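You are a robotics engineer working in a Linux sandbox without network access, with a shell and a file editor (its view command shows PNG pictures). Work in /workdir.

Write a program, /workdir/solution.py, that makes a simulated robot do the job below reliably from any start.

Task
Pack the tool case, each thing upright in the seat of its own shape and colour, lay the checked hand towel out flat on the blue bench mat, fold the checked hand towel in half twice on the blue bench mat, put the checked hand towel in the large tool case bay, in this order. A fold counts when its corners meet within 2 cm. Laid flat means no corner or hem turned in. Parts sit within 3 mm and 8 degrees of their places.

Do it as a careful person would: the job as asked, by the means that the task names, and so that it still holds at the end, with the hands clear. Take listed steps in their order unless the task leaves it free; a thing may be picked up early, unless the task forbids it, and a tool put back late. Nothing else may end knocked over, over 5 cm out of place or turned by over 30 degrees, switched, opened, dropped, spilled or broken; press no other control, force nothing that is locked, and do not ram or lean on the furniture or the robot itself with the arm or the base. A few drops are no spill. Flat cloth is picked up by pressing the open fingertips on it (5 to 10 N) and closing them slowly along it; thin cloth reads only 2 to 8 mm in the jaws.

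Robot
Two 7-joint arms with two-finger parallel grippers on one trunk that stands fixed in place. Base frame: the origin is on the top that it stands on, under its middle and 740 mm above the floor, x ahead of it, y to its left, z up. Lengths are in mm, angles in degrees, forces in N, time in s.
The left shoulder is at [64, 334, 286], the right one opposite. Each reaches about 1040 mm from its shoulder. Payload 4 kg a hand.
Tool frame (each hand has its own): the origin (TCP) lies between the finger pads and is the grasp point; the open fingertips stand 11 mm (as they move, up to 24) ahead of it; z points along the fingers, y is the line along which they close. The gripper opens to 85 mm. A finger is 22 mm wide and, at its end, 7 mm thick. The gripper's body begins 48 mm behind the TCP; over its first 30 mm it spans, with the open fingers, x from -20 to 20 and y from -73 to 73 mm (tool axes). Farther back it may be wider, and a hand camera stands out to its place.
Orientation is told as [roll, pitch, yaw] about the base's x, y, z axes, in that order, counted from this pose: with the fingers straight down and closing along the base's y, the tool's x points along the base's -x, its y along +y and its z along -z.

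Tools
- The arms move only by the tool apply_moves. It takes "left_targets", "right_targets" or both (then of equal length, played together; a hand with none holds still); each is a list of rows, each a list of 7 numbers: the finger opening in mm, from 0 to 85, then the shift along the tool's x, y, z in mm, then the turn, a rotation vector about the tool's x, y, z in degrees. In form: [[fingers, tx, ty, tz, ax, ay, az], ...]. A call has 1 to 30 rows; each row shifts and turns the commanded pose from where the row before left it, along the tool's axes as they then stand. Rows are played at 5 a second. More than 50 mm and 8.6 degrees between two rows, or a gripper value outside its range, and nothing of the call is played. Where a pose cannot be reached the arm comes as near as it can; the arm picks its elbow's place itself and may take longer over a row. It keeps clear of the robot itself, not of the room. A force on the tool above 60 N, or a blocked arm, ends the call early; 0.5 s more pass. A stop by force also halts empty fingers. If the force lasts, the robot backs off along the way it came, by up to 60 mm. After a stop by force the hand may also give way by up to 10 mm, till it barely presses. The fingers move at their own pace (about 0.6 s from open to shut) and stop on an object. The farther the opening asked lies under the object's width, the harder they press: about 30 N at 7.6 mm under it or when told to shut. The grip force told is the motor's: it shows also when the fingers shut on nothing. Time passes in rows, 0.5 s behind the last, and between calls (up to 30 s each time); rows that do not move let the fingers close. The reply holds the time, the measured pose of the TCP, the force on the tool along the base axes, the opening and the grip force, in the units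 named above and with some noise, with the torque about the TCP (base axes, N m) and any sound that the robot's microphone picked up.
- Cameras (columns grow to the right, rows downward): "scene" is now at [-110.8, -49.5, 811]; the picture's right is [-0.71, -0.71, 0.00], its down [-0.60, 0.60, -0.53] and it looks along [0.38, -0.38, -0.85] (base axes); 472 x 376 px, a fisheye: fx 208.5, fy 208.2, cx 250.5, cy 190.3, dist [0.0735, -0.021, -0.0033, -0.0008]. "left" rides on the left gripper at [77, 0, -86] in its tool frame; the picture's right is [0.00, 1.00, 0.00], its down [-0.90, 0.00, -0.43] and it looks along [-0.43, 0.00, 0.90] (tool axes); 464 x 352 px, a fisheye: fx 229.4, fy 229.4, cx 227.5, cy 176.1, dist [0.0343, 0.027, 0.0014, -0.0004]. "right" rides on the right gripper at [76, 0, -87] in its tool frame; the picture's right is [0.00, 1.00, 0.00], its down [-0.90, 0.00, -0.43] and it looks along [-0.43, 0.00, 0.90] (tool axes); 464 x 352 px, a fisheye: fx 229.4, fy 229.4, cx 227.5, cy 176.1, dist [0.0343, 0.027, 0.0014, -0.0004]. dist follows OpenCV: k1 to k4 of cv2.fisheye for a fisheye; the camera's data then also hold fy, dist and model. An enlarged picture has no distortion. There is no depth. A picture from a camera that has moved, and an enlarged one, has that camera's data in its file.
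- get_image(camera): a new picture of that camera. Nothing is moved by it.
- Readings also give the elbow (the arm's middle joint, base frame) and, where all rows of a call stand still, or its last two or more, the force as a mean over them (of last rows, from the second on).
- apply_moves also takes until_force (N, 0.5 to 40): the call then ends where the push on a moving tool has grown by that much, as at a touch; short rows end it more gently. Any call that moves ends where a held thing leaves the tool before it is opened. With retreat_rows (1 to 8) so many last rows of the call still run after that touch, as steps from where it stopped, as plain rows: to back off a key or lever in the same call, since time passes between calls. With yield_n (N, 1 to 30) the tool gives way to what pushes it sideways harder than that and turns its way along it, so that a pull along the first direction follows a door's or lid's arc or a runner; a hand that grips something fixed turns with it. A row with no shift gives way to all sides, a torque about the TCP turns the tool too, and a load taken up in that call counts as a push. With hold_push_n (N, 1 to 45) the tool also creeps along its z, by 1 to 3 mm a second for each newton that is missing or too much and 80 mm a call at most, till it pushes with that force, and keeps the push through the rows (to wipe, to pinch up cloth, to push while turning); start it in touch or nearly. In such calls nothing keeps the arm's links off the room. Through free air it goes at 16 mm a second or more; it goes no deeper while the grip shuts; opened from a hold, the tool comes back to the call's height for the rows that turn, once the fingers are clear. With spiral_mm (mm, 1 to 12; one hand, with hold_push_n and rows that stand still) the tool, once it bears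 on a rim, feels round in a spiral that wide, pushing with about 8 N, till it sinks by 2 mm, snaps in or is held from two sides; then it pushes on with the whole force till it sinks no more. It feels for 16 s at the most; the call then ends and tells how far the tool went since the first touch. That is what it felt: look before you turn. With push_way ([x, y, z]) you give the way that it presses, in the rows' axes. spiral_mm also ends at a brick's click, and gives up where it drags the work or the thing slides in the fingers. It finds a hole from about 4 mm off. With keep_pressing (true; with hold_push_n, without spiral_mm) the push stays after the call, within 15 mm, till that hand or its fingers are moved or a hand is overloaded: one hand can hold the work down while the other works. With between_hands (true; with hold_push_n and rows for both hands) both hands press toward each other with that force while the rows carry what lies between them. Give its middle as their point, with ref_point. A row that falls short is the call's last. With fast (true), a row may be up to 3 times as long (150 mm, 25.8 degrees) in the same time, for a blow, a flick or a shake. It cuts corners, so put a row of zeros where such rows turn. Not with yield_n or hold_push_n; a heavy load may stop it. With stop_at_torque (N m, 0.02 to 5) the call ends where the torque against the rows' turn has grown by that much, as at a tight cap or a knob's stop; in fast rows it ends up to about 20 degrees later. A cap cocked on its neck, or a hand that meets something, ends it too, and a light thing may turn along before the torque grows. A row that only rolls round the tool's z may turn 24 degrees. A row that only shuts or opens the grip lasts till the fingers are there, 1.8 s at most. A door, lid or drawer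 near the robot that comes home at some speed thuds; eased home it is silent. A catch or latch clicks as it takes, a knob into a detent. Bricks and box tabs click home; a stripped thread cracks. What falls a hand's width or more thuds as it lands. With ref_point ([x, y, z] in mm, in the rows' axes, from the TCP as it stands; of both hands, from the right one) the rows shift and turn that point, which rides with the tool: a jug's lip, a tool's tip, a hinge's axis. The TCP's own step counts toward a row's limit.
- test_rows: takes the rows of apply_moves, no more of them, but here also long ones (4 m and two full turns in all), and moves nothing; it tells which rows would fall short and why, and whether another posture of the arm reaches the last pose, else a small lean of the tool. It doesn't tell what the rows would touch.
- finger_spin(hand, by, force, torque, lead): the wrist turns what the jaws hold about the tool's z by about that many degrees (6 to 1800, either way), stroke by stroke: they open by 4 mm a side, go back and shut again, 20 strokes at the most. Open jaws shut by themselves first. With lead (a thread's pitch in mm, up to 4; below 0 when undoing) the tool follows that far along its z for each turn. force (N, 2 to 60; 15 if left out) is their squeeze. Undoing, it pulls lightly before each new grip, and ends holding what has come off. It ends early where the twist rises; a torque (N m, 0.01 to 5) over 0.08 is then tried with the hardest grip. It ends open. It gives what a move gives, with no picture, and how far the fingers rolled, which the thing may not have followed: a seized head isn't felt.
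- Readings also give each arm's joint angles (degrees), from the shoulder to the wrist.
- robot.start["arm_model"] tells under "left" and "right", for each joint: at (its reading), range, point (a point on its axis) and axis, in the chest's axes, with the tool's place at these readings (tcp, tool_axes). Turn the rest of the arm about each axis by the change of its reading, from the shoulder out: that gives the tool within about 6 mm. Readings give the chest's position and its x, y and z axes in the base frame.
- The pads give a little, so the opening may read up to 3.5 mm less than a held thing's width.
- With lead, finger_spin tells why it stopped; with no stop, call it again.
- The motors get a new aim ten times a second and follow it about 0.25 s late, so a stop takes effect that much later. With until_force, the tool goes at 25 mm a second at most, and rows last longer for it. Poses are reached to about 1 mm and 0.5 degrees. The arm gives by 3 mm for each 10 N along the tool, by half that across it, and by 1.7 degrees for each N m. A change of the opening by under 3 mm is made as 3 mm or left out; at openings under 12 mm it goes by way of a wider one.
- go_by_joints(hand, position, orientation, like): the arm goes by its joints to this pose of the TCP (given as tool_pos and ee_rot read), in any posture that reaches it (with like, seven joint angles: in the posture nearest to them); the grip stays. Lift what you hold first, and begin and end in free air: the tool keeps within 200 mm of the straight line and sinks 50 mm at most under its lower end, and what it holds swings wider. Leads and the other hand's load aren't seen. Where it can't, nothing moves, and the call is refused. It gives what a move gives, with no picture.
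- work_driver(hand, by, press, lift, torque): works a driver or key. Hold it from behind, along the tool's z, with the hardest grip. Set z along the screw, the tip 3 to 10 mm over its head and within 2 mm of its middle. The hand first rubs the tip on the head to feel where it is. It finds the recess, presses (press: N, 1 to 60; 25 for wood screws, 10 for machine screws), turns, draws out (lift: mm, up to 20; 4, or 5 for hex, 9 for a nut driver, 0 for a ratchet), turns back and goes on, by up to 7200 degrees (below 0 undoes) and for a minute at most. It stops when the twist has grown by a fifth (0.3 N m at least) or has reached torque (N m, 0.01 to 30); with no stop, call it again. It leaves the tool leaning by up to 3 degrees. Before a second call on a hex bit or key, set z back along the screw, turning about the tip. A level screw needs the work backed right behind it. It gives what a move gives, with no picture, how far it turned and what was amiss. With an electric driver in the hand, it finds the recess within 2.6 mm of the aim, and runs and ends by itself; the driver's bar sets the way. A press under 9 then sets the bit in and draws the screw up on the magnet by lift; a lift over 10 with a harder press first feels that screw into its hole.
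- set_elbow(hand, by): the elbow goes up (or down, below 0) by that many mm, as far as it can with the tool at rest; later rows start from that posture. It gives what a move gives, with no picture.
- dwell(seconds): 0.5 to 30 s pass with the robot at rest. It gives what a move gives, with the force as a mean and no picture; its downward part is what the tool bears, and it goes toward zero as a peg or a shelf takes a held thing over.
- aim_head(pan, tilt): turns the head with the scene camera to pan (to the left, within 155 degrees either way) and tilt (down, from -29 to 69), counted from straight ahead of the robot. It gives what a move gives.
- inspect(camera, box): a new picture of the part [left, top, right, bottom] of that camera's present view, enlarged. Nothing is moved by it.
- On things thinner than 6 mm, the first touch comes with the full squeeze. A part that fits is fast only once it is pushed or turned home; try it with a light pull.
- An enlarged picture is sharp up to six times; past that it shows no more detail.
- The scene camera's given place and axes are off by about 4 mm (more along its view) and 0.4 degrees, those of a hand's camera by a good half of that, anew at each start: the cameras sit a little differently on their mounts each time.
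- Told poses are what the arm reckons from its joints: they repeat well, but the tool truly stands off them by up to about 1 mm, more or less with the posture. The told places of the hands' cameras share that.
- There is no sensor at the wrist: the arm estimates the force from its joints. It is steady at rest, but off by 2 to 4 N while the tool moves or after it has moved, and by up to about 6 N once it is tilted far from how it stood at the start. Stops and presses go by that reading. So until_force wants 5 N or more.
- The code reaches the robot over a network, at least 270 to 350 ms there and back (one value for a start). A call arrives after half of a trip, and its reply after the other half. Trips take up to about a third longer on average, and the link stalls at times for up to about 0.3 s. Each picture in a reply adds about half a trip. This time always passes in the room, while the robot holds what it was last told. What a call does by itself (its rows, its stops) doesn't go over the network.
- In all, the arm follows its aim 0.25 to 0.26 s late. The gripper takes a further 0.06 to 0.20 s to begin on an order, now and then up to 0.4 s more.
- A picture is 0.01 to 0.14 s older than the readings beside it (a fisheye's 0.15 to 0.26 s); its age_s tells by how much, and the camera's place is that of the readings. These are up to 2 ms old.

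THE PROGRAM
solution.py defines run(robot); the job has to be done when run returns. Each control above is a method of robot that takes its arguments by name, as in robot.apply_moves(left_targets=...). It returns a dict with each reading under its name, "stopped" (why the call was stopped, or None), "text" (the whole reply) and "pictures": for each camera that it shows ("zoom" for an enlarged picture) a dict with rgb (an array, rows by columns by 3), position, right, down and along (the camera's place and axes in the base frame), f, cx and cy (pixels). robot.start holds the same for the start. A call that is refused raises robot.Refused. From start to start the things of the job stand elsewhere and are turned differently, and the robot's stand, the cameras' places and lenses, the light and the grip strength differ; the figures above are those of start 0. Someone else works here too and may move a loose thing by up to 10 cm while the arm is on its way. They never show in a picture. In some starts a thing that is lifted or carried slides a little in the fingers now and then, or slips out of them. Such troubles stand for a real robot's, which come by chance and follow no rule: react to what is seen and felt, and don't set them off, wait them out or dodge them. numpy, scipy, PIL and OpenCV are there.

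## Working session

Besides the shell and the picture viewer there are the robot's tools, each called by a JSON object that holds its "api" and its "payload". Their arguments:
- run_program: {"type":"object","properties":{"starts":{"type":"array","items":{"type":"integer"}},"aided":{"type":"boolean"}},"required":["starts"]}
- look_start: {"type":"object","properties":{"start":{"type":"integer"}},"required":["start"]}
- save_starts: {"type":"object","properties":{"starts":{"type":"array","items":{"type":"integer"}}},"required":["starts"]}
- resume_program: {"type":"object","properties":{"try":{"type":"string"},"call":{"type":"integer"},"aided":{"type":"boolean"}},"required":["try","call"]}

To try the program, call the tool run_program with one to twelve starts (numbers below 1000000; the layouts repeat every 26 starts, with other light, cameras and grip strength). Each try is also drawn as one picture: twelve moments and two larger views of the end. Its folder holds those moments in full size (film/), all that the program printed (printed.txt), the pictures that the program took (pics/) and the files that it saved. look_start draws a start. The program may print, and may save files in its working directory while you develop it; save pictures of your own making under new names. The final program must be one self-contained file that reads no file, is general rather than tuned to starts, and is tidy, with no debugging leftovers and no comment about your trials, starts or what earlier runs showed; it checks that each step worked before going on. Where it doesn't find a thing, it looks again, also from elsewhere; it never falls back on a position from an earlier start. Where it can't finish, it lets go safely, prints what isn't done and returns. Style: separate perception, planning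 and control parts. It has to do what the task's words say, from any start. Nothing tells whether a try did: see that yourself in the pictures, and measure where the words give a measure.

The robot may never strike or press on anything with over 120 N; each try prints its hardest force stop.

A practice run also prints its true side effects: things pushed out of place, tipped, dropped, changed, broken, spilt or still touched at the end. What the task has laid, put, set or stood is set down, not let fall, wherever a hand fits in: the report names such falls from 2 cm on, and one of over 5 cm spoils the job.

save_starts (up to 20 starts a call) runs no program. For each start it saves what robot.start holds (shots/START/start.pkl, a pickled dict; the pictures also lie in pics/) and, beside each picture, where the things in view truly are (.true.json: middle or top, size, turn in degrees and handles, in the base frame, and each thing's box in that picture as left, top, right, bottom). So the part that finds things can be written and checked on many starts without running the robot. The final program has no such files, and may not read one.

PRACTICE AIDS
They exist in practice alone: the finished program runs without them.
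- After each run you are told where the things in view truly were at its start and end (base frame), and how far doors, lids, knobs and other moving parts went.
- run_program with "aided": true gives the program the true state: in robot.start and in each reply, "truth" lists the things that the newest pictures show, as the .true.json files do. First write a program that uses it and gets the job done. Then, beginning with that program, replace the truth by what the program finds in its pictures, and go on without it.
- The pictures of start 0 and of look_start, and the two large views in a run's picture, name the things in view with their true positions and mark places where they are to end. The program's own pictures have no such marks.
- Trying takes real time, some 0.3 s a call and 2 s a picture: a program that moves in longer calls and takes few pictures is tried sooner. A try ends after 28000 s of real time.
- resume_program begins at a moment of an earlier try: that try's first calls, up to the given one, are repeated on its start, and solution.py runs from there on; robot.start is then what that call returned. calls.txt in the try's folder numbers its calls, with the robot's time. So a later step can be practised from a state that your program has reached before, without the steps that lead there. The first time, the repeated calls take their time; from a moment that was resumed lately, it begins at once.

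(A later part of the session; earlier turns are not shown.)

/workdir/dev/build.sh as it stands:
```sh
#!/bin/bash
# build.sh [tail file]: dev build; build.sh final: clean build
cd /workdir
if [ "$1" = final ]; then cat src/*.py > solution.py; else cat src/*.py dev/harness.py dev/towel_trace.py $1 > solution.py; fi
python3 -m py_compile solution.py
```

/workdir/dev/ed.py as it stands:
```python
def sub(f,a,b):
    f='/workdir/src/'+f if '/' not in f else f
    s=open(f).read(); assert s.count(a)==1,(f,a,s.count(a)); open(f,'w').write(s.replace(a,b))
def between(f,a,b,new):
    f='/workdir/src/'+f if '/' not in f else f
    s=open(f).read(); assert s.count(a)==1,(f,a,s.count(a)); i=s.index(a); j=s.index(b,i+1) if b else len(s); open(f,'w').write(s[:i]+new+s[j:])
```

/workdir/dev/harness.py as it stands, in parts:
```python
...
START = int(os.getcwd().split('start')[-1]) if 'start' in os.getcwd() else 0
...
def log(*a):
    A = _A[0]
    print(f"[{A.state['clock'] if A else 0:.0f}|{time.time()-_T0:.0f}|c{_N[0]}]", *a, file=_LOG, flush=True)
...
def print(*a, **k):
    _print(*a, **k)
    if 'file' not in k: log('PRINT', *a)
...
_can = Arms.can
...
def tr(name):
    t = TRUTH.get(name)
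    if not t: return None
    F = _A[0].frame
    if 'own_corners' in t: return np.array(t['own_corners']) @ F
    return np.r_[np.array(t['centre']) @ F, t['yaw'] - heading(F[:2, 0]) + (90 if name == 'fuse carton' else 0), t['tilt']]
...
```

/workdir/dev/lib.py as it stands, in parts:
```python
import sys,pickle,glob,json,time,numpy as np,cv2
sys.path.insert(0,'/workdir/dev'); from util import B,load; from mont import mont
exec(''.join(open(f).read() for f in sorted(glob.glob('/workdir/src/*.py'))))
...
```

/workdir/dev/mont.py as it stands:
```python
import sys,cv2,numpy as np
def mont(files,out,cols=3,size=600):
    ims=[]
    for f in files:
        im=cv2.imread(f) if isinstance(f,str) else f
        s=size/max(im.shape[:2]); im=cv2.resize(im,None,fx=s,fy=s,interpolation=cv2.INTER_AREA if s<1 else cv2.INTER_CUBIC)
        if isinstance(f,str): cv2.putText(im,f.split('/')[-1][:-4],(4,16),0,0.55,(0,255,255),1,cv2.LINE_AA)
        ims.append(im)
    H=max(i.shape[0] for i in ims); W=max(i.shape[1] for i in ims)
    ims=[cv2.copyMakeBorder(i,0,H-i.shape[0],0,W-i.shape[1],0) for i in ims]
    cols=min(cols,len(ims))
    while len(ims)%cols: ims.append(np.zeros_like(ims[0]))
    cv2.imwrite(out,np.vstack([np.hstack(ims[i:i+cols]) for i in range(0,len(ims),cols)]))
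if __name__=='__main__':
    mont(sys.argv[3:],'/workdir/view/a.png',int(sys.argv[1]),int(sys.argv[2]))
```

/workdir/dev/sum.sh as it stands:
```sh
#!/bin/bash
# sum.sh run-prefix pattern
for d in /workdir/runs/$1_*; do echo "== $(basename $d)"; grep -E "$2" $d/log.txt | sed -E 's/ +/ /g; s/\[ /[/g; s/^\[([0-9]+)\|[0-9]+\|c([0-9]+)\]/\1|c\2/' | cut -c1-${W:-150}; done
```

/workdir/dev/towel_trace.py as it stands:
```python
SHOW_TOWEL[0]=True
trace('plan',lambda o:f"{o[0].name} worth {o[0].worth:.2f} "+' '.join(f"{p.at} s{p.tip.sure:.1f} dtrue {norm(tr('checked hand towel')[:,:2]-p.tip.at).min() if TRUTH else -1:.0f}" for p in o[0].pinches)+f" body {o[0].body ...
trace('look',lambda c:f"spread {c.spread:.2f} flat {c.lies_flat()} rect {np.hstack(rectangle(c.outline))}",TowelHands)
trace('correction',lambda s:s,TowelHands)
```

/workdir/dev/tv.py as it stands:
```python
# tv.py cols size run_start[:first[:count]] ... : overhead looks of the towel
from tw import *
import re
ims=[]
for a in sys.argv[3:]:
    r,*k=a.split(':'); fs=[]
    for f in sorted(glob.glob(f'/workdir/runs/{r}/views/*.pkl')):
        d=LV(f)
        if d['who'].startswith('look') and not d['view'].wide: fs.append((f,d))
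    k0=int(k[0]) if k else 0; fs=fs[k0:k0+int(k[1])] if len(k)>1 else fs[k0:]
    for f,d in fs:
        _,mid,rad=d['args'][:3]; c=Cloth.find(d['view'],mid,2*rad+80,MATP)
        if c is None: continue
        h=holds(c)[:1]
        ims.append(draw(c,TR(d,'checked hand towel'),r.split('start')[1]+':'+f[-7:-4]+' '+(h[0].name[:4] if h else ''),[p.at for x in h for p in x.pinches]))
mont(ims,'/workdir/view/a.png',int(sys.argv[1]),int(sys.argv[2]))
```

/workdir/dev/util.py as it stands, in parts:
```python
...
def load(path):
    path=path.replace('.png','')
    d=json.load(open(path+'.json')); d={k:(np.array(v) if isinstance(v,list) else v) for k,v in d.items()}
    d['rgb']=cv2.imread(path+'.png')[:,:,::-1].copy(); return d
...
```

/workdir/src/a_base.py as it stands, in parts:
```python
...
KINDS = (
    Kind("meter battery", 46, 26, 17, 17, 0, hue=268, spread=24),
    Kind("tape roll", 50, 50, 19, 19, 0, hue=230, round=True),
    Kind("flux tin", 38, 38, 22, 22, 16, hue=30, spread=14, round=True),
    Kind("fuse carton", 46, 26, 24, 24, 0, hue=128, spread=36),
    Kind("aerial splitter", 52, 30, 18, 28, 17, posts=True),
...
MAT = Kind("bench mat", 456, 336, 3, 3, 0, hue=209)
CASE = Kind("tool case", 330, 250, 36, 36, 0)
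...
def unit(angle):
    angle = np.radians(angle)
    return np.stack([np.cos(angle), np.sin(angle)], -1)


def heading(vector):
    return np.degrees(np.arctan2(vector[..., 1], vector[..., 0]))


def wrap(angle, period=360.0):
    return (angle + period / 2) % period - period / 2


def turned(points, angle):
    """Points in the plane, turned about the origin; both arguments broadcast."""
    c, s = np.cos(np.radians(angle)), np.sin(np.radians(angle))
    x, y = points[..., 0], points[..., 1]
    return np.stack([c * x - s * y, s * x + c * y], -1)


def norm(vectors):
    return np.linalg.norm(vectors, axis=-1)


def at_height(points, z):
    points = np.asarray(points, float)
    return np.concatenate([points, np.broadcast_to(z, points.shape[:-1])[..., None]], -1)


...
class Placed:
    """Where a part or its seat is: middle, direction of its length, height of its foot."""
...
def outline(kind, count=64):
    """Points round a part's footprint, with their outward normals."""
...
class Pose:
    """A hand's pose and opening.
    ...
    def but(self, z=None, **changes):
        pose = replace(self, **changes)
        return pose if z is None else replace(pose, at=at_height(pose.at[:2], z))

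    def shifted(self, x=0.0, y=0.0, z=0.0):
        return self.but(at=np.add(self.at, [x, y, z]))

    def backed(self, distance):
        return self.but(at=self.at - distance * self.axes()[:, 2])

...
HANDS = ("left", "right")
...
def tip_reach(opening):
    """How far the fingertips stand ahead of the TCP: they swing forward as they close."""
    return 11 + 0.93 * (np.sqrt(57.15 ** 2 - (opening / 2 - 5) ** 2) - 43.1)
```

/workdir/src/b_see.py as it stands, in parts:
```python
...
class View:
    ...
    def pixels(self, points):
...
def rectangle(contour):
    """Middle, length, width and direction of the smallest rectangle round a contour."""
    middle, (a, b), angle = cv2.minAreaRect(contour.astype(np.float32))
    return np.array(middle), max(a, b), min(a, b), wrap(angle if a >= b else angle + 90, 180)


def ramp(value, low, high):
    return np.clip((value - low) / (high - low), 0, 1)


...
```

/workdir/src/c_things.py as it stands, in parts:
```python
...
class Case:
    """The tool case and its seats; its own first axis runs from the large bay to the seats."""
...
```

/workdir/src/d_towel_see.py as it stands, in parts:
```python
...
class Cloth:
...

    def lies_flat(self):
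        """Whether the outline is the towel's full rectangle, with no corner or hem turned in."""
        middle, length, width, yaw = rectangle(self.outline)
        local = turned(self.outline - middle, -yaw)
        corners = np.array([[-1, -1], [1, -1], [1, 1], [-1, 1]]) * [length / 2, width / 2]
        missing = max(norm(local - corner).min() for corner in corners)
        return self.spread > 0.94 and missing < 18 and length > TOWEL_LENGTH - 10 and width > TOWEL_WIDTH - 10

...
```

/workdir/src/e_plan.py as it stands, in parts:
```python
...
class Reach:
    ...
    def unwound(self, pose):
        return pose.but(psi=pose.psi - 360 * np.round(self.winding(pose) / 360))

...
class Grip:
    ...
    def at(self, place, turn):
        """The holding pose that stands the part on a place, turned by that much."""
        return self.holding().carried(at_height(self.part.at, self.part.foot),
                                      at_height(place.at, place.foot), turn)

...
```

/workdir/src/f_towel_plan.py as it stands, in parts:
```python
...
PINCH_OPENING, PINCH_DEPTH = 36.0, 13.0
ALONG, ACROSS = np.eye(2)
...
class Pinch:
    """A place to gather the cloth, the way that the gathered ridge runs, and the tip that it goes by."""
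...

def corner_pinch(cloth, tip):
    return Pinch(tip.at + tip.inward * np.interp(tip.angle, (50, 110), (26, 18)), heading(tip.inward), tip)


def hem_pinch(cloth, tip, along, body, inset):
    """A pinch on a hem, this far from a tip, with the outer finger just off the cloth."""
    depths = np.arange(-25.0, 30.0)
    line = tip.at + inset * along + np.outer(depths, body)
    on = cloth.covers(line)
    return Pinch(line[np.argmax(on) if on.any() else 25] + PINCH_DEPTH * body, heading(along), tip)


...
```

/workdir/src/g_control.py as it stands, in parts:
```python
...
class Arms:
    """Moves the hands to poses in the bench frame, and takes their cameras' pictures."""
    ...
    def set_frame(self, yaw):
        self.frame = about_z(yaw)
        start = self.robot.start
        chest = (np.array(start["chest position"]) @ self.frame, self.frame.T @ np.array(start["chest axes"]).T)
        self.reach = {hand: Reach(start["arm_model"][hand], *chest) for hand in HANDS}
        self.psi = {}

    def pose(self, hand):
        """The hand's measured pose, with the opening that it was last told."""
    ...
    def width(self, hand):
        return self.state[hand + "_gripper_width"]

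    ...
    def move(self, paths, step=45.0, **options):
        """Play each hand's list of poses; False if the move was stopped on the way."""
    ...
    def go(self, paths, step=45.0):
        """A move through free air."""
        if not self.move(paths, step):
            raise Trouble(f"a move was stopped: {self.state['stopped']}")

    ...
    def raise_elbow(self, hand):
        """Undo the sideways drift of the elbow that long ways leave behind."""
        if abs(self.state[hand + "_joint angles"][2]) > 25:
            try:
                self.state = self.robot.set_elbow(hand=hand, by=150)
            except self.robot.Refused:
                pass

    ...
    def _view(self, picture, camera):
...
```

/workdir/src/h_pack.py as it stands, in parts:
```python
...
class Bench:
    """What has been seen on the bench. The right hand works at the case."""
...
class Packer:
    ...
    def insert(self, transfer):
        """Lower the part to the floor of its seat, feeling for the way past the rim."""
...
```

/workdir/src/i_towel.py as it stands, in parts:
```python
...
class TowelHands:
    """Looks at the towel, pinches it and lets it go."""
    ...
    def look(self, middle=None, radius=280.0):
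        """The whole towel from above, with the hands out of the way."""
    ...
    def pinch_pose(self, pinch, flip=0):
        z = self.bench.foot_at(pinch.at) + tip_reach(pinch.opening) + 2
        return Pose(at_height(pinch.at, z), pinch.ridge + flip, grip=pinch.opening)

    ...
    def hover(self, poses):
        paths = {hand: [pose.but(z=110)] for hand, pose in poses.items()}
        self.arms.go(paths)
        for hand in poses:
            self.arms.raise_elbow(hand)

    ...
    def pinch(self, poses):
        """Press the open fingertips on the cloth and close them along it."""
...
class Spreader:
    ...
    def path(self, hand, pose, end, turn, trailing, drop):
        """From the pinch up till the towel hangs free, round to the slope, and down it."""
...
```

{"api": "run_program", "payload": {"starts": [0,1,2,3,4,5], "aided": true}}

```text
start 0: the program ran to its end; ended at 265 s after 143 calls; force stops 0; side effects: none; picture: runs/021_start0/film.png
truly, at the start (base frame, mm): solder reel middle [179.0, -442.0, 15.0], turned -141.0 degrees; signal finder middle [254.0, -512.0, 17.0], turned 32.0 degrees; flux tin middle [318.0, -644.0, 11.0], turned -67.0 degrees; aerial splitter middle [394.0, -606.0, 14.0], turned -60.0 degrees; fuse carton middle [450.0, -668.0, 12.0], turned -24.0 degrees; tape roll middle [467.0, -747.0, 10.0], turned -41.0 degrees; meter battery middle [501.0, -810.0, 9.0], turned -27.0 degrees; power adaptor middle [587.0, -825.0, 23.0], turned 40.0 degrees; checked hand towel middle [729.0, -229.0, 20.0], its own corners [[720.0, -305.0, 1.0], [607.0, -207.0, 2.0], [681.0, -145.0, 23.0], [842.0, -226.0, 1.0]], 26% lying open; blue bench mat top [332.0, -269.0, 3.0], turned -45.0 degrees; large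 tool case bay top [552.0, -530.0, 5.0], turned -45.0 degrees
truly, at the end (base frame, mm): solder reel middle [179.0, -442.0, 15.0], turned -141.0 degrees; signal finder middle [254.0, -512.0, 17.0], turned 32.0 degrees; aerial splitter middle [394.0, -606.0, 14.0], turned -60.0 degrees; fuse carton middle [450.0, -668.0, 12.0], turned -24.0 degrees; tape roll middle [467.0, -747.0, 10.0], turned -41.0 degrees; meter battery middle [501.0, -810.0, 9.0], turned -27.0 degrees; power adaptor middle [587.0, -825.0, 23.0], turned 40.0 degrees; checked hand towel middle [454.0, -136.0, 3.0], its own corners [[217.0, -92.0, 5.0], [414.0, 89.0, 8.0], [676.0, -186.0, 13.0], [499.0, -364.0, 4.0]], 99% lying open; blue bench mat top [332.0, -269.0, 3.0], turned -45.0 degrees; large tool case bay top [552.0, -530.0, 5.0], turned -45.0 degrees
it won't lie flat

start 1: the program ran to its end; ended at 241 s after 121 calls; force stops 0; side effects: none; picture: runs/021_start1/film.png
truly, at the start (base frame, mm): solder reel middle [183.0, -431.0, 15.0], turned -160.0 degrees; signal finder middle [272.0, -546.0, 17.0], turned 46.0 degrees; flux tin middle [234.0, -493.0, 11.0], turned 138.0 degrees; aerial splitter middle [393.0, -630.0, 14.0], turned 12.0 degrees; fuse carton middle [331.0, -584.0, 12.0], turned 70.0 degrees; tape roll middle [453.0, -687.0, 10.0], turned -71.0 degrees; meter battery middle [506.0, -786.0, 9.0], turned 42.0 degrees; power adaptor middle [582.0, -822.0, 23.0], turned 143.0 degrees; checked hand towel middle [736.0, -272.0, 18.0], its own corners [[732.0, -341.0, 1.0], [607.0, -272.0, 2.0], [673.0, -214.0, 22.0], [891.0, -256.0, 25.0]], 31% lying open; blue bench mat top [332.0, -269.0, 3.0], turned -45.0 degrees; large tool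 case bay top [552.0, -530.0, 5.0], turned -45.0 degrees; tool case middle [605.0, -583.0, 18.0], turned -45.0 degrees
truly, at the end (base frame, mm): solder reel middle [183.0, -431.0, 15.0], turned -160.0 degrees; signal finder middle [272.0, -546.0, 17.0], turned 46.0 degrees; flux tin middle [234.0, -493.0, 11.0], turned 138.0 degrees; aerial splitter middle [393.0, -630.0, 14.0], turned 12.0 degrees; fuse carton middle [331.0, -584.0, 12.0], turned 70.0 degrees; tape roll middle [453.0, -687.0, 10.0], turned -71.0 degrees; meter battery middle [506.0, -786.0, 9.0], turned 42.0 degrees; power adaptor middle [582.0, -822.0, 23.0], turned 143.0 degrees; checked hand towel middle [401.0, -133.0, 13.0], its own corners [[375.0, -153.0, 4.0], [204.0, -74.0, 4.0], [522.0, -115.0, 1.0], [615.0, -99.0, 4.0]], 46% lying open; blue bench mat top [332.0, -269.0, 3.0], turned -45.0 degrees; large tool case bay top [552.0, -530.0, 5.0], turned -45.0 degrees
it won't lie flat

start 2: the program ran to its end; ended at 149 s after 88 calls; force stops 0; side effects: none; picture: runs/021_start2/film.png
truly, at the start (base frame, mm): solder reel middle [227.0, -470.0, 15.0], turned -146.0 degrees; signal finder middle [272.0, -550.0, 17.0], turned 72.0 degrees; flux tin middle [182.0, -400.0, 11.0], turned -103.0 degrees; aerial splitter middle [335.0, -629.0, 14.0], turned -76.0 degrees; fuse carton middle [445.0, -650.0, 12.0], turned -127.0 degrees; tape roll middle [431.0, -732.0, 10.0], turned -99.0 degrees; meter battery middle [526.0, -777.0, 9.0], turned -133.0 degrees; power adaptor middle [566.0, -833.0, 23.0], turned -47.0 degrees; checked hand towel middle [669.0, -272.0, 19.0], its own corners [[649.0, -323.0, 1.0], [561.0, -227.0, 2.0], [594.0, -211.0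, 1.0], [771.0, -286.0, 1.0]], 21% lying open; blue bench mat top [332.0, -269.0, 3.0], turned -45.0 degrees; large tool case bay top [552.0, -530.0, 5.0], turned -45.0 degrees
truly, at the end (base frame, mm): solder reel middle [227.0, -470.0, 15.0], turned -146.0 degrees; signal finder middle [272.0, -550.0, 17.0], turned 72.0 degrees; flux tin middle [182.0, -400.0, 11.0], turned -103.0 degrees; aerial splitter middle [335.0, -629.0, 14.0], turned -76.0 degrees; fuse carton middle [445.0, -650.0, 12.0], turned -127.0 degrees; tape roll middle [431.0, -732.0, 10.0], turned -99.0 degrees; meter battery middle [526.0, -777.0, 9.0], turned -133.0 degrees; power adaptor middle [566.0, -833.0, 23.0], turned -47.0 degrees; checked hand towel middle [338.0, -255.0, 5.0], its own corners [[575.0, -290.0, 4.0], [387.0, -482.0, 15.0], [120.0, -209.0, 5.0], [281.0, -26.0, 4.0]], 97% lying open; blue bench mat top [332.0, -269.0, 3.0], turned -45.0 degrees; large tool case bay top [552.0, -530.0, 5.0], turned -45.0 degrees
flat 0.9593822323006777 0.97

start 3: the program ran to its end; ended at 234 s after 132 calls; force stops 0; side effects: none; picture: runs/021_start3/film.png
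truly, at the start (base frame, mm): solder reel middle [172.0, -413.0, 15.0], turned -13.0 degrees; signal finder middle [259.0, -521.0, 17.0], turned 127.0 degrees; flux tin middle [306.0, -597.0, 11.0], turned 53.0 degrees; aerial splitter middle [379.0, -615.0, 14.0], turned -105.0 degrees; fuse carton middle [410.0, -684.0, 12.0], turned -62.0 degrees; tape roll middle [449.0, -745.0, 10.0], turned -56.0 degrees; meter battery middle [540.0, -761.0, 9.0], turned 41.0 degrees; power adaptor middle [590.0, -827.0, 23.0], turned 50.0 degrees; checked hand towel middle [703.0, -238.0, 23.0], its own corners [[706.0, -314.0, 1.0], [574.0, -245.0, 2.0], [639.0, -192.0, 8.0], [803.0, -220.0, 1.0]], 23% lying open; blue bench mat top [332.0, -269.0, 3.0], turned -45.0 degrees; large tool case bay top [552.0, -530.0, 5.0], turned -45.0 degrees; tool case middle [605.0, -583.0, 18.0], turned -45.0 degrees
truly, at the end (base frame, mm): solder reel middle [172.0, -413.0, 15.0], turned -13.0 degrees; signal finder middle [259.0, -521.0, 17.0], turned 127.0 degrees; aerial splitter middle [379.0, -615.0, 14.0], turned -105.0 degrees; fuse carton middle [410.0, -684.0, 12.0], turned -62.0 degrees; tape roll middle [449.0, -745.0, 10.0], turned -56.0 degrees; meter battery middle [540.0, -761.0, 9.0], turned 41.0 degrees; power adaptor middle [590.0, -827.0, 23.0], turned 50.0 degrees; checked hand towel middle [460.0, -140.0, 8.0], its own corners [[422.0, -318.0, 9.0], [676.0, -234.0, 5.0], [303.0, -151.0, 4.0], [354.0, 37.0, 1.0]], 57% lying open; blue bench mat top [332.0, -269.0, 3.0], turned -45.0 degrees; large tool case bay top [552.0, -530.0, 5.0], turned -45.0 degrees
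towel: the fingers hold no cloth
towel: a move was stopped: stopped in row 23 (right hand): the held thing left the tool; the commanded pose is now the measured one
towel: the fingers hold no cloth
it won't lie flat

start 4: the program ran to its end; ended at 283 s after 145 calls; force stops 0; side effects: none; picture: runs/021_start4/film.png
truly, at the start (base frame, mm): solder reel middle [238.0, -555.0, 15.0], turned 25.0 degrees; signal finder middle [226.0, -458.0, 17.0], turned 139.0 degrees; flux tin middle [379.0, -594.0, 11.0], turned 162.0 degrees; aerial splitter middle [161.0, -483.0, 14.0], turned 138.0 degrees; fuse carton middle [413.0, -667.0, 12.0], turned 30.0 degrees; tape roll middle [446.0, -738.0, 10.0], turned -50.0 degrees; meter battery middle [519.0, -757.0, 9.0], turned 53.0 degrees; power adaptor middle [572.0, -847.0, 23.0], turned 123.0 degrees; checked hand towel middle [736.0, -211.0, 25.0], its own corners [[736.0, -271.0, 1.0], [607.0, -192.0, 2.0], [699.0, -164.0, 23.0], [861.0, -225.0, 52.0]], 21% lying open; blue bench mat top [332.0, -269.0, 3.0], turned -45.0 degrees; large tool case bay top [552.0, -530.0, 5.0], turned -45.0 degrees
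truly, at the end (base frame, mm): signal finder middle [226.0, -458.0, 17.0], turned 139.0 degrees; flux tin middle [379.0, -594.0, 11.0], turned 162.0 degrees; aerial splitter middle [161.0, -483.0, 14.0], turned 138.0 degrees; fuse carton middle [413.0, -667.0, 12.0], turned 30.0 degrees; tape roll middle [446.0, -738.0, 10.0], turned -50.0 degrees; meter battery middle [519.0, -757.0, 9.0], turned 53.0 degrees; power adaptor middle [572.0, -847.0, 23.0], turned 123.0 degrees; checked hand towel middle [314.0, -278.0, 8.0], its own corners [[552.0, -291.0, 9.0], [389.0, -486.0, 4.0], [121.0, -218.0, 16.0], [230.0, -128.0, 4.0]], 79% lying open; blue bench mat top [332.0, -269.0, 3.0], turned -45.0 degrees; large tool case bay top [552.0, -530.0, 5.0], turned -45.0 degrees
it won't lie flat

start 5: the program ran to its end; ended at 201 s after 112 calls; force stops 0; side effects: none; picture: runs/021_start5/film.png
truly, at the start (base frame, mm): solder reel middle [184.0, -495.0, 15.0], turned 69.0 degrees; signal finder middle [256.0, -540.0, 17.0], turned 43.0 degrees; flux tin middle [287.0, -605.0, 11.0], turned -20.0 degrees; aerial splitter middle [351.0, -658.0, 14.0], turned 45.0 degrees; fuse carton middle [383.0, -687.0, 12.0], turned 138.0 degrees; tape roll middle [455.0, -695.0, 10.0], turned -132.0 degrees; meter battery middle [491.0, -750.0, 9.0], turned 70.0 degrees; power adaptor middle [558.0, -808.0, 23.0], turned 44.0 degrees; checked hand towel middle [696.0, -190.0, 22.0], its own corners [[689.0, -255.0, 1.0], [564.0, -183.0, 2.0], [660.0, -127.0, 1.0], [811.0, -204.0, 1.0]], 27% lying open; blue bench mat top [332.0, -269.0, 3.0], turned -45.0 degrees; large tool case bay top [552.0, -530.0, 5.0], turned -45.0 degrees
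truly, at the end (base frame, mm): solder reel middle [184.0, -495.0, 15.0], turned 69.0 degrees; signal finder middle [256.0, -540.0, 17.0], turned 43.0 degrees; flux tin middle [287.0, -605.0, 11.0], turned -20.0 degrees; aerial splitter middle [351.0, -658.0, 14.0], turned 45.0 degrees; fuse carton middle [383.0, -687.0, 12.0], turned 138.0 degrees; tape roll middle [455.0, -695.0, 10.0], turned -132.0 degrees; meter battery middle [491.0, -750.0, 9.0], turned 70.0 degrees; power adaptor middle [558.0, -808.0, 23.0], turned 44.0 degrees; checked hand towel middle [322.0, -262.0, 9.0], its own corners [[385.0, -470.0, 18.0], [544.0, -284.0, 7.0], [297.0, -113.0, 4.0], [119.0, -224.0, 11.0]], 80% lying open; blue bench mat top [332.0, -269.0, 3.0], turned -45.0 degrees; large tool case bay top [552.0, -530.0, 5.0], turned -45.0 degrees
the towel can't be seen whole
```

```bash
cd /workdir; sed -i "s/if c is None: continue/if c is None or not c.whole: continue/" dev/tv.py; python3 dev/tv.py 7 270 021_start0:1 021_start1:1 021_start2:1 021_start3:1 021_start4:1 021_start5:1; W=110 dev/sum.sh 021 'PINCHED|plan [cdl]' | sed -E 's/ body.*//; s/worth //' | paste -sd' ' | sed 's/== /\n/g' | sed -E "s/\[[-0-9. ]+\] //g; s/[0-9]+\|c[0-9]+ PINCHED//g; s/[0-9]+\|//g; s/['(),]//g"
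```

```text
021_start0 c34 plan corner 1.02 s0.7 dtrue 3  [r 36 2.5 29.8] c49 plan diagonal 2.09 s0.0 dtrue 3 s0.4 dtrue 8  [l 36 2.5 30.2 r 36 2.5 30.6] c68 plan long hem 3.05 s0.2 dtrue 16 s0.5 dtrue 6  [l 36.0 6.5 3.6 r 36.0 2.0 24.2] c89 plan long hem 3.86 s0.4 dtrue 13 s1.0 dtrue 4  [l 36.0 2.0 29.5 r 36.0 1.5 29.7] c106 plan long hem 4.35 s1.0 dtrue 8 s0.9 dtrue 3  [l 36.0 2.0 29.7 r 36.0 2.0 29.7] c127 plan long hem 4.41 s1.0 dtrue 4 s1.0 dtrue 2  [l 36.0 2.5 30.1 r 36.0 2.5 29.8] 
021_start1 c35 plan corner 0.91 s0.5 dtrue 3  [r 46 2.3 18.7] c50 plan corner 1.04 s0.4 dtrue 8  [r 46 2.3 21.7] c64 plan corner 0.87 s0.3 dtrue 4  [r 46 3.1 41.9] c78 plan corner 0.50 s0.0 dtrue 7  [r 46 3.1 41.6] c92 plan corner 0.54 s0.1 dtrue 7  [r 46 3.1 42.0] c107 plan corner 0.67 s0.2 dtrue 9  [r 46 3.1 29.9] 
021_start2 c34 plan corner 0.50 s0.2 dtrue 4  [r 52 6.5 18.5] c49 plan diagonal 2.09 s0.0 dtrue 9 s0.3 dtrue 18  [l 36.0 3.2 22.6 r 36.0 2.5 22.8] c68 plan long hem 3.28 s0.4 dtrue 5 s0.6 dtrue 5  [l 36.0 2.5 23.2 r 36.0 2.0 23.2] 
021_start3 c35 plan corner 1.03 s0.7 dtrue 2  [r 40 1.9 4.4] c49 plan corner 1.01 s0.6 dtrue 8  [r 40 4.5 3.9] c64 plan corner 1.06 s0.6 dtrue 2  [r 40 1.6 22.9] c84 plan corner 0.36 s0.0 dtrue 14  [r 40 4.0 2.1] c99 plan corner 0.93 s0.5 dtrue 9  [r 40 2.4 5.4] c114 plan diagonal 2.32 s0.2 dtrue 11 s0.7 dtrue 6  [l 36.0 4.5 22.7 r 40 1.9 23.0] 
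021_start4 c35 plan corner 1.34 s1.0 dtrue 52  [r 48 7.5 10.0] c49 plan corner 1.25 s0.7 dtrue 21  [r 48 10.5 25.2] c64 plan diagonal 2.36 s0.6 dtrue 24 s0.2 dtrue 4  [l 48 6.1 9.3 r 36.0 2.7 27.1] c83 plan long hem 3.25 s0.3 dtrue 8 s0.8 dtrue 1  [l 36.0 3.7 26.2 r 36.0 2.4 17.1] c104 plan long hem 2.62 s0.2 dtrue 15 s0.3 dtrue 6  [l 36.0 4.4 27.4 r 36.0 2.4 26.7] c125 plan long hem 2.58 s0.1 dtrue 14 s0.3 dtrue 8  [l 36.0 3.7 26.7 r 36.0 2.4 26.7] 
021_start5 c34 plan corner 0.91 s0.5 dtrue 4  [r 44 2.3 20.1] c49 plan corner 1.54 s1.0 dtrue 7  [r 44 2.9 18.5] c65 plan diagonal 2.02 s0.1 dtrue 1 s0.5 dtrue 7  [l 44 3.2 4.9 r 44 2.9 8.8] c84 plan long hem 3.11 s0.1 dtrue 8 s0.9 dtrue 5  [l 36.0 11.2 22.4 r 36.0 2.3 22.3]
```

View /workdir/view/a.png

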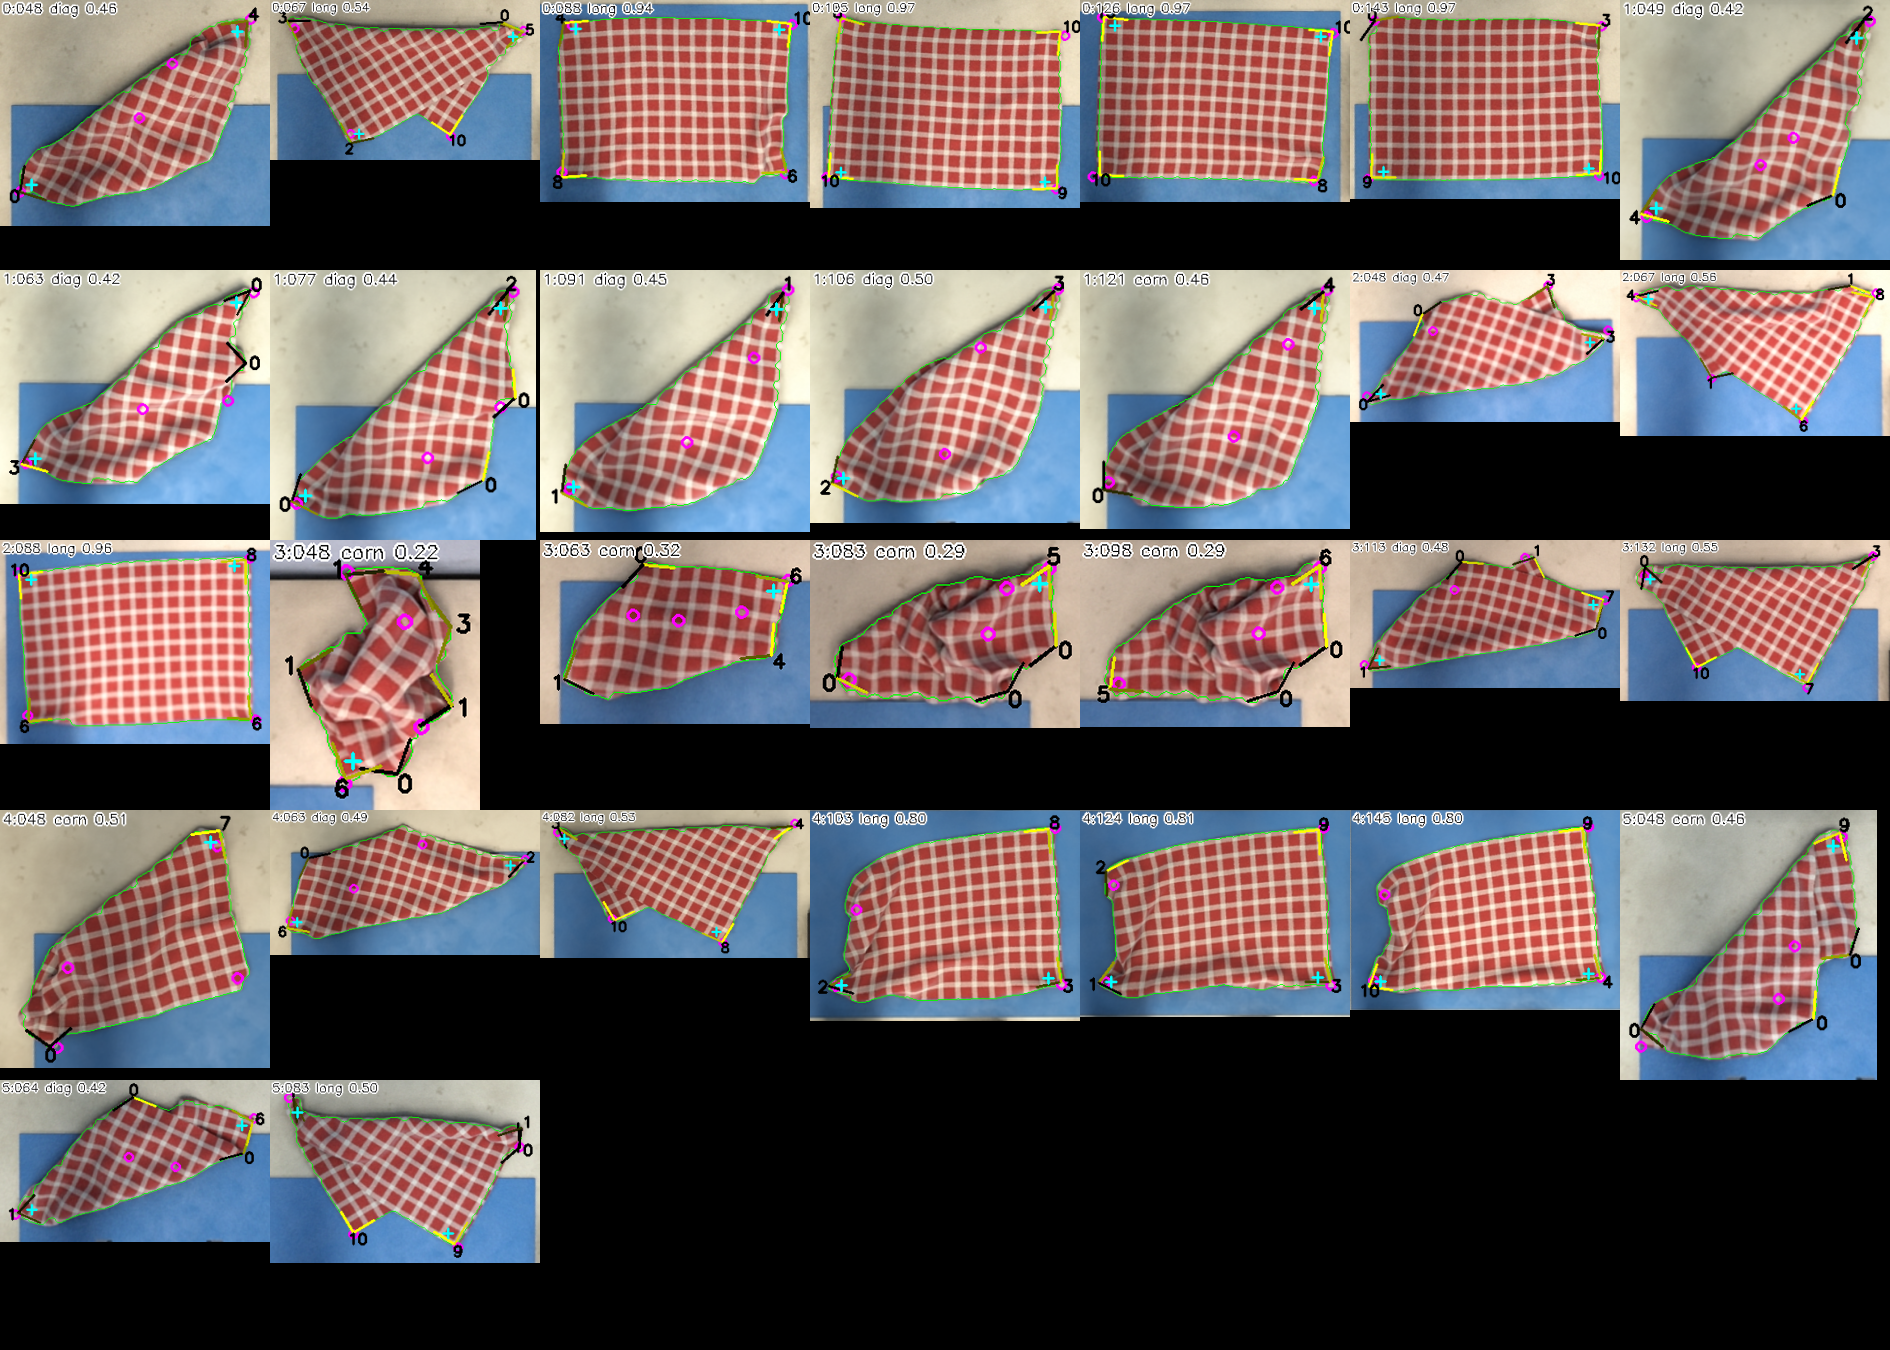

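```bash
cd /workdir && cat >> dev/towel_trace.py <<'E'
def resumed(robot):
    s0=pickle.load(open(f'/workdir/shots/{START%26}/start.pkl','rb'))
    robot.start=dict(robot.r.dwell(seconds=.5),arm_model=s0['arm_model'])
    arms=Arms(robot); arms.set_frame(-45.); bench=Bench(arms)
    for h in HANDS: arms.grip[h]=min(85.,arms.width(h)) if arms.state[h+'_gripper_force']<1.5 else 0.
    bench.mat=Placed(MAT,np.array([425.,44.5])); bench.case=Case(Placed(CASE,np.array([840.,15.6])),{KINDS[0]:Placed(KINDS[0],np.array([950.,0]))})
    return arms,bench
def corners_now(tag=''):
    c=tr('checked hand towel'); t=TRUTH['checked hand towel']; d=norm(c[:,None]-c[None]); d2=norm(c[:,None,:2]-c[None,:,:2]); near=d<70
    log('CORNERS',tag,np.round(c).astype(int).tolist(),f"gap3 {d[near].max():.0f} gap2 {d2[near].max():.0f} open {t['lies_open']} top {t['top_z']}")
E
cat > dev/tail_x.py <<'E'
def dev(robot):
    arms,bench=resumed(robot)
    for rp in (Pose(np.array([560.,-60,100]),180,grip=36),):
      arms.go({'right':[rp]})
      for psi in (180,0):
        arms.go({'left':[Pose(np.array([260.,60,100]),psi,grip=36)]}); arms.raise_elbow('left')
        for lean in (0,-12):
            out=[]
            for u in (240,260,280,300,330):
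                lo,hi=-120,-30
                for _ in range(5):
                    v=(lo+hi)/2
                    if _can(arms,{'left':[Pose(np.array([u,v,100.]),psi,(0,lean),36),Pose(np.array([u,v,28.]),psi,(0,lean),36)]}): hi=v
                    else: lo=v
                out.append((u,round(hi)))
            print(psi,lean,out,arms.state['left_joint angles'])
E
dev/build.sh dev/tail_x.py; tail -3 runs/021_start2/calls.txt | cut -c1-150
```

```text
86 147.5 s apply_moves
87 148.8 s dwell
88 149.2 s inspect
```

{"api": "resume_program", "payload": {"try": "021_start2", "call": 88, "aided": true}}

```text
start 2: the program ran to its end; ended at 199 s after 105 calls; force stops 0; side effects: none; picture: runs/022_start2/film.png
truly, at the start (base frame, mm): solder reel middle [227.0, -470.0, 15.0], turned -146.0 degrees; signal finder middle [272.0, -550.0, 17.0], turned 72.0 degrees; flux tin middle [182.0, -400.0, 11.0], turned -103.0 degrees; aerial splitter middle [335.0, -629.0, 14.0], turned -76.0 degrees; fuse carton middle [445.0, -650.0, 12.0], turned -127.0 degrees; tape roll middle [431.0, -732.0, 10.0], turned -99.0 degrees; meter battery middle [526.0, -777.0, 9.0], turned -133.0 degrees; power adaptor middle [566.0, -833.0, 23.0], turned -47.0 degrees; checked hand towel middle [669.0, -272.0, 19.0], its own corners [[649.0, -323.0, 1.0], [561.0, -227.0, 2.0], [594.0, -211.0, 1.0], [771.0, -286.0, 1.0]], 21% lying open; blue bench mat top [332.0, -269.0, 3.0], turned -45.0 degrees; large tool case bay top [552.0, -530.0, 5.0], turned -45.0 degrees
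truly, at the end (base frame, mm): solder reel middle [227.0, -470.0, 15.0], turned -146.0 degrees; signal finder middle [272.0, -550.0, 17.0], turned 72.0 degrees; flux tin middle [182.0, -400.0, 11.0], turned -103.0 degrees; aerial splitter middle [335.0, -629.0, 14.0], turned -76.0 degrees; fuse carton middle [445.0, -650.0, 12.0], turned -127.0 degrees; tape roll middle [431.0, -732.0, 10.0], turned -99.0 degrees; meter battery middle [526.0, -777.0, 9.0], turned -133.0 degrees; power adaptor middle [566.0, -833.0, 23.0], turned -47.0 degrees; checked hand towel middle [338.0, -255.0, 5.0], its own corners [[575.0, -290.0, 4.0], [387.0, -482.0, 15.0], [120.0, -209.0, 5.0], [281.0, -26.0, 4.0]], 97% lying open; blue bench mat top [332.0, -269.0, 3.0], turned -45.0 degrees; large tool case bay top [552.0, -530.0, 5.0], turned -45.0 degrees; lamp starter middle [-7.0, -78.0, 17.0], turned -45.0 degrees; phone charger middle [-35.0, -191.0, 24.0], turned -30.0 degrees; tool case middle [605.0, -583.0, 18.0], turned -45.0 degrees; fan capacitor middle [-131.0, -117.0, 25.0], turned -45.0 degrees
180 0 [(240, -75), (260, -69), (280, -67), (300, -67), (330, -81)] [65.0, 38.9, -8.4, 92.3, 6.6, 49.3, -30.7]
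180 -12 [(240, -92), (260, -83), (280, -83), (300, -83), (330, -98)] [65.0, 38.9, -8.4, 92.3, 6.6, 49.3, -30.7]
0 0 [(240, -75), (260, -69), (280, -67), (300, -69), (330, -83)] [61.0, 39.8, -15.4, 91.8, 12.8, 50.1, 143.7]
0 -12 [(240, -92), (260, -83), (280, -83), (300, -83), (330, -100)] [61.0, 39.8, -15.4, 91.8, 12.8, 50.1, 143.7]
```

```bash
cd /workdir && python3 - <<'E'
import sys; sys.path.insert(0,'/workdir/dev')
from ed import *
sub('d_towel_see.py','''    def lies_flat(self):''','''    def corners(self, way):
        """The corners of an outline with four straight sides, anticlockwise; the first side runs about this way."""
        middle, _, _, yaw = rectangle(self.outline)
        yaw = heading(way) + wrap(yaw - heading(way), 90)
        lines = []
        for quarter in range(4):
            x, y = turned(self.outline - middle, -yaw - 90 * quarter).T
            side = self.outline[(np.abs(x) < 0.85 * x.max()) & (y < 0.6 * y.min())]
            lines.append(cv2.fitLine(side.astype(np.float32), cv2.DIST_L1, 0, 0.01, 0.01).reshape(2, 2))
        return np.array([point + way * np.linalg.solve(np.stack([way, -other_way], 1), other - point)[0]
                         for (way, point), (other_way, other) in zip(lines, np.roll(lines, 1, 0))], float)

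    def lies_flat(self):''')
between('f_towel_plan.py','def corner_pinch(cloth, tip):','def hem_pinch','''def corner_pinch(cloth, tip):
    """A pinch beside a corner, or across it where it is folded to a narrow point."""
    if tip.angle < 62:
        return Pinch(tip.at + 25 * tip.inward, heading(tip.inward), tip)
    along = tip.sides[np.argmax(tip.hems)]
    return hem_pinch(cloth, tip, along, turned(along, 90) * np.sign(tip.inward @ turned(along, 90)), 20)


''')
E
cat > dev/tail_x.py <<'E'
def snap(arms,tag,at=None,r=130):
    v=arms._view(arms.robot.get_image(camera='scene')['pictures']['scene'],'scene') if not hasattr(arms,'sv') else arms.sv
    arms.sv=v
    px=v.pixels(at_height(at+r*unit(np.arange(0,360,45.)),10)); c=px.mean(0); s=max(np.ptp(px,axis=0).max(),60)/2
    arms.robot.inspect(camera='scene',box=[int(x) for x in (*(c-s),*(c+s))]); corners_now(tag)
def fold_path(pose,goal,lean,top_z):
    span=goal-pose.at[:2]; way=unit(heading(span)); out=[]; R=tip_reach(0)
    for t in (.1,.25,.42,.58,.75,.9,1):
        p=pose.but(grip=0,lean=-way*lean*ramp(t,.25,.85))
        tip=at_height(pose.at[:2]+t*span,MAT.height+1+top_z*t+min(1.1*t,1.1*(1-t),.46)*norm(span))
        out.append(p.but(at=tip).backed(R))
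    return out
def sweep(arms,hands,way,w,dist,up):
    paths={}
    for h in hands:
        p=arms.pose(h); s=abs(unit(norm(p.lean))[1]); c=abs(unit(norm(p.lean))[0])
        o=p.but(grip=w).shifted(*(-way*c*w/2),s*w/2)
        e=o.shifted(*(way*dist),up); paths[h]=[o,o,e,e.shifted(z=30),e.but(z=110)]
    arms.move(paths,12.)
def fold(H,starts,goals,psis,lean,top_z,tag,sw):
    arms=H.arms; way=unit(heading(next(iter(goals.values()))-next(iter(starts.values()))))
    poses={h:arms.reach[h].unwound(H.pinch_pose(Pinch(starts[h]+way*PINCH_DEPTH,psis[h]))) for h in starts}
    H.hover(poses); H.pinch(poses); snap(arms,tag+' pinched',np.mean(list(starts.values()),0),200)
    arms.go({h:fold_path(poses[h],goals[h]-way*44,lean,top_z) for h in poses},25.); snap(arms,tag+' over',np.mean(list(goals.values()),0),200)
    sweep(arms,poses,way,*sw)
    c=H.look(np.array([425.,120])); corners_now(tag); return c
def dev(robot):
    arms,bench=resumed(robot); H=TowelHands(bench)
    c=H.look(np.array([425.,60])); corners_now('flat'); q=c.corners(ALONG); log(q)
    al=unit(heading(q[1]-q[0])); a=55
    c=fold(H,{'left':q[0]+a*al,'right':q[1]-a*al},{'left':q[3]+a*al,'right':q[2]-a*al},{'left':heading(al)+180,'right':heading(al)+180},30,5,'fold1',(14,40,0))
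    q=c.corners(ALONG); log(q); s=.45
    c=fold(H,{'right':q[0]+(q[3]-q[0])*s},{'right':q[1]+(q[2]-q[1])*s},{'right':heading(q[3]-q[0])+180},30,8,'fold2',(16,45,0))
    q=c.corners(ALONG); log(q)
E
dev/build.sh dev/tail_x.py
```

```text
(no output)
```

{"api": "resume_program", "payload": {"try": "021_start2", "call": 88, "aided": true}}

```text
start 2: the program ran to its end; ended at 171 s after 14 calls; force stops 0; side effects: kit towel is still touched; picture: runs/023_start2/film.png
truly, at the start (base frame, mm): solder reel middle [227.0, -470.0, 15.0], turned -146.0 degrees; signal finder middle [272.0, -550.0, 17.0], turned 72.0 degrees; flux tin middle [182.0, -400.0, 11.0], turned -103.0 degrees; aerial splitter middle [335.0, -629.0, 14.0], turned -76.0 degrees; fuse carton middle [445.0, -650.0, 12.0], turned -127.0 degrees; tape roll middle [431.0, -732.0, 10.0], turned -99.0 degrees; meter battery middle [526.0, -777.0, 9.0], turned -133.0 degrees; power adaptor middle [566.0, -833.0, 23.0], turned -47.0 degrees; checked hand towel middle [669.0, -272.0, 19.0], its own corners [[649.0, -323.0, 1.0], [561.0, -227.0, 2.0], [594.0, -211.0, 1.0], [771.0, -286.0, 1.0]], 21% lying open; blue bench mat top [332.0, -269.0, 3.0], turned -45.0 degrees; large tool case bay top [552.0, -530.0, 5.0], turned -45.0 degrees
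truly, at the end (base frame, mm): solder reel middle [227.0, -470.0, 15.0], turned -146.0 degrees; signal finder middle [272.0, -550.0, 17.0], turned 72.0 degrees; flux tin middle [182.0, -400.0, 11.0], turned -103.0 degrees; aerial splitter middle [335.0, -629.0, 14.0], turned -76.0 degrees; fuse carton middle [445.0, -650.0, 12.0], turned -127.0 degrees; tape roll middle [431.0, -732.0, 10.0], turned -99.0 degrees; power adaptor middle [566.0, -833.0, 23.0], turned -47.0 degrees; checked hand towel middle [372.0, -222.0, 13.0], its own corners [[567.0, -304.0, 4.0], [524.0, -326.0, 50.0], [236.0, -79.0, 38.0], [276.0, -38.0, 4.0]], 51% lying open; blue bench mat top [332.0, -269.0, 3.0], turned -45.0 degrees; large tool case bay top [552.0, -530.0, 5.0], turned -45.0 degrees; lamp starter middle [-7.0, -78.0, 17.0], turned -45.0 degrees; tool case middle [605.0, -583.0, 18.0], turned -45.0 degrees; phone charger middle [-35.0, -191.0, 24.0], turned -30.0 degrees; fan capacitor middle [-131.0, -117.0, 25.0], turned -45.0 degrees
ng(al)+180,'right':heading(al)+180},30,5,'fold1',(14,40,0))
  File "solution.py", line 1725, in fold
    arms.go({h:fold_path(poses[h],goals[h]-way*44,lean,top_z) for h in poses},25.); snap(arms,tag+' over',np.mean(list(goals.values()),0),200)
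    ~~~~~~~^^^^^^^^^^^^^^^^^^^^^^^^^^^^^^^^^^^^^^^^^^^^^^^^^^^^^^^^^^^^^^^^^^^^^^^
  File "solution.py", line 1066, in go
    raise Trouble(f"a move was stopped: {self.state['stopped']}")
<run_path>.Trouble: a move was stopped: stopped in row 15 (left hand): the arm was blocked (upper arm on something outside); the commanded pose is now the measured one
```

```bash
cd /workdir; d=$(ls -d runs/* | tail -1); grep -E 'CORNERS|Error|look spread' $d/log.txt | cut -c1-170; python3 dev/mont.py 4 440 $(ls $d/pics/*zoom.png | tail -7)
```

```text
[155|5|c6]   look spread 0.97 flat True rect [418.7  60.8 390.6 277.3   1.8]
[155|5|c6] CORNERS flat [[612, 202, 4], [614, -67, 15], [233, -63, 5], [217, 180, 4]] gap3 0 gap2 0 open 0.97 top 20.0
[166|19|c12] CORNERS fold1 pinched [[616, 186, 4], [599, -69, 4], [238, -82, 6], [221, 168, 4]] gap3 0 gap2 0 open 0.91 top 27.0
```

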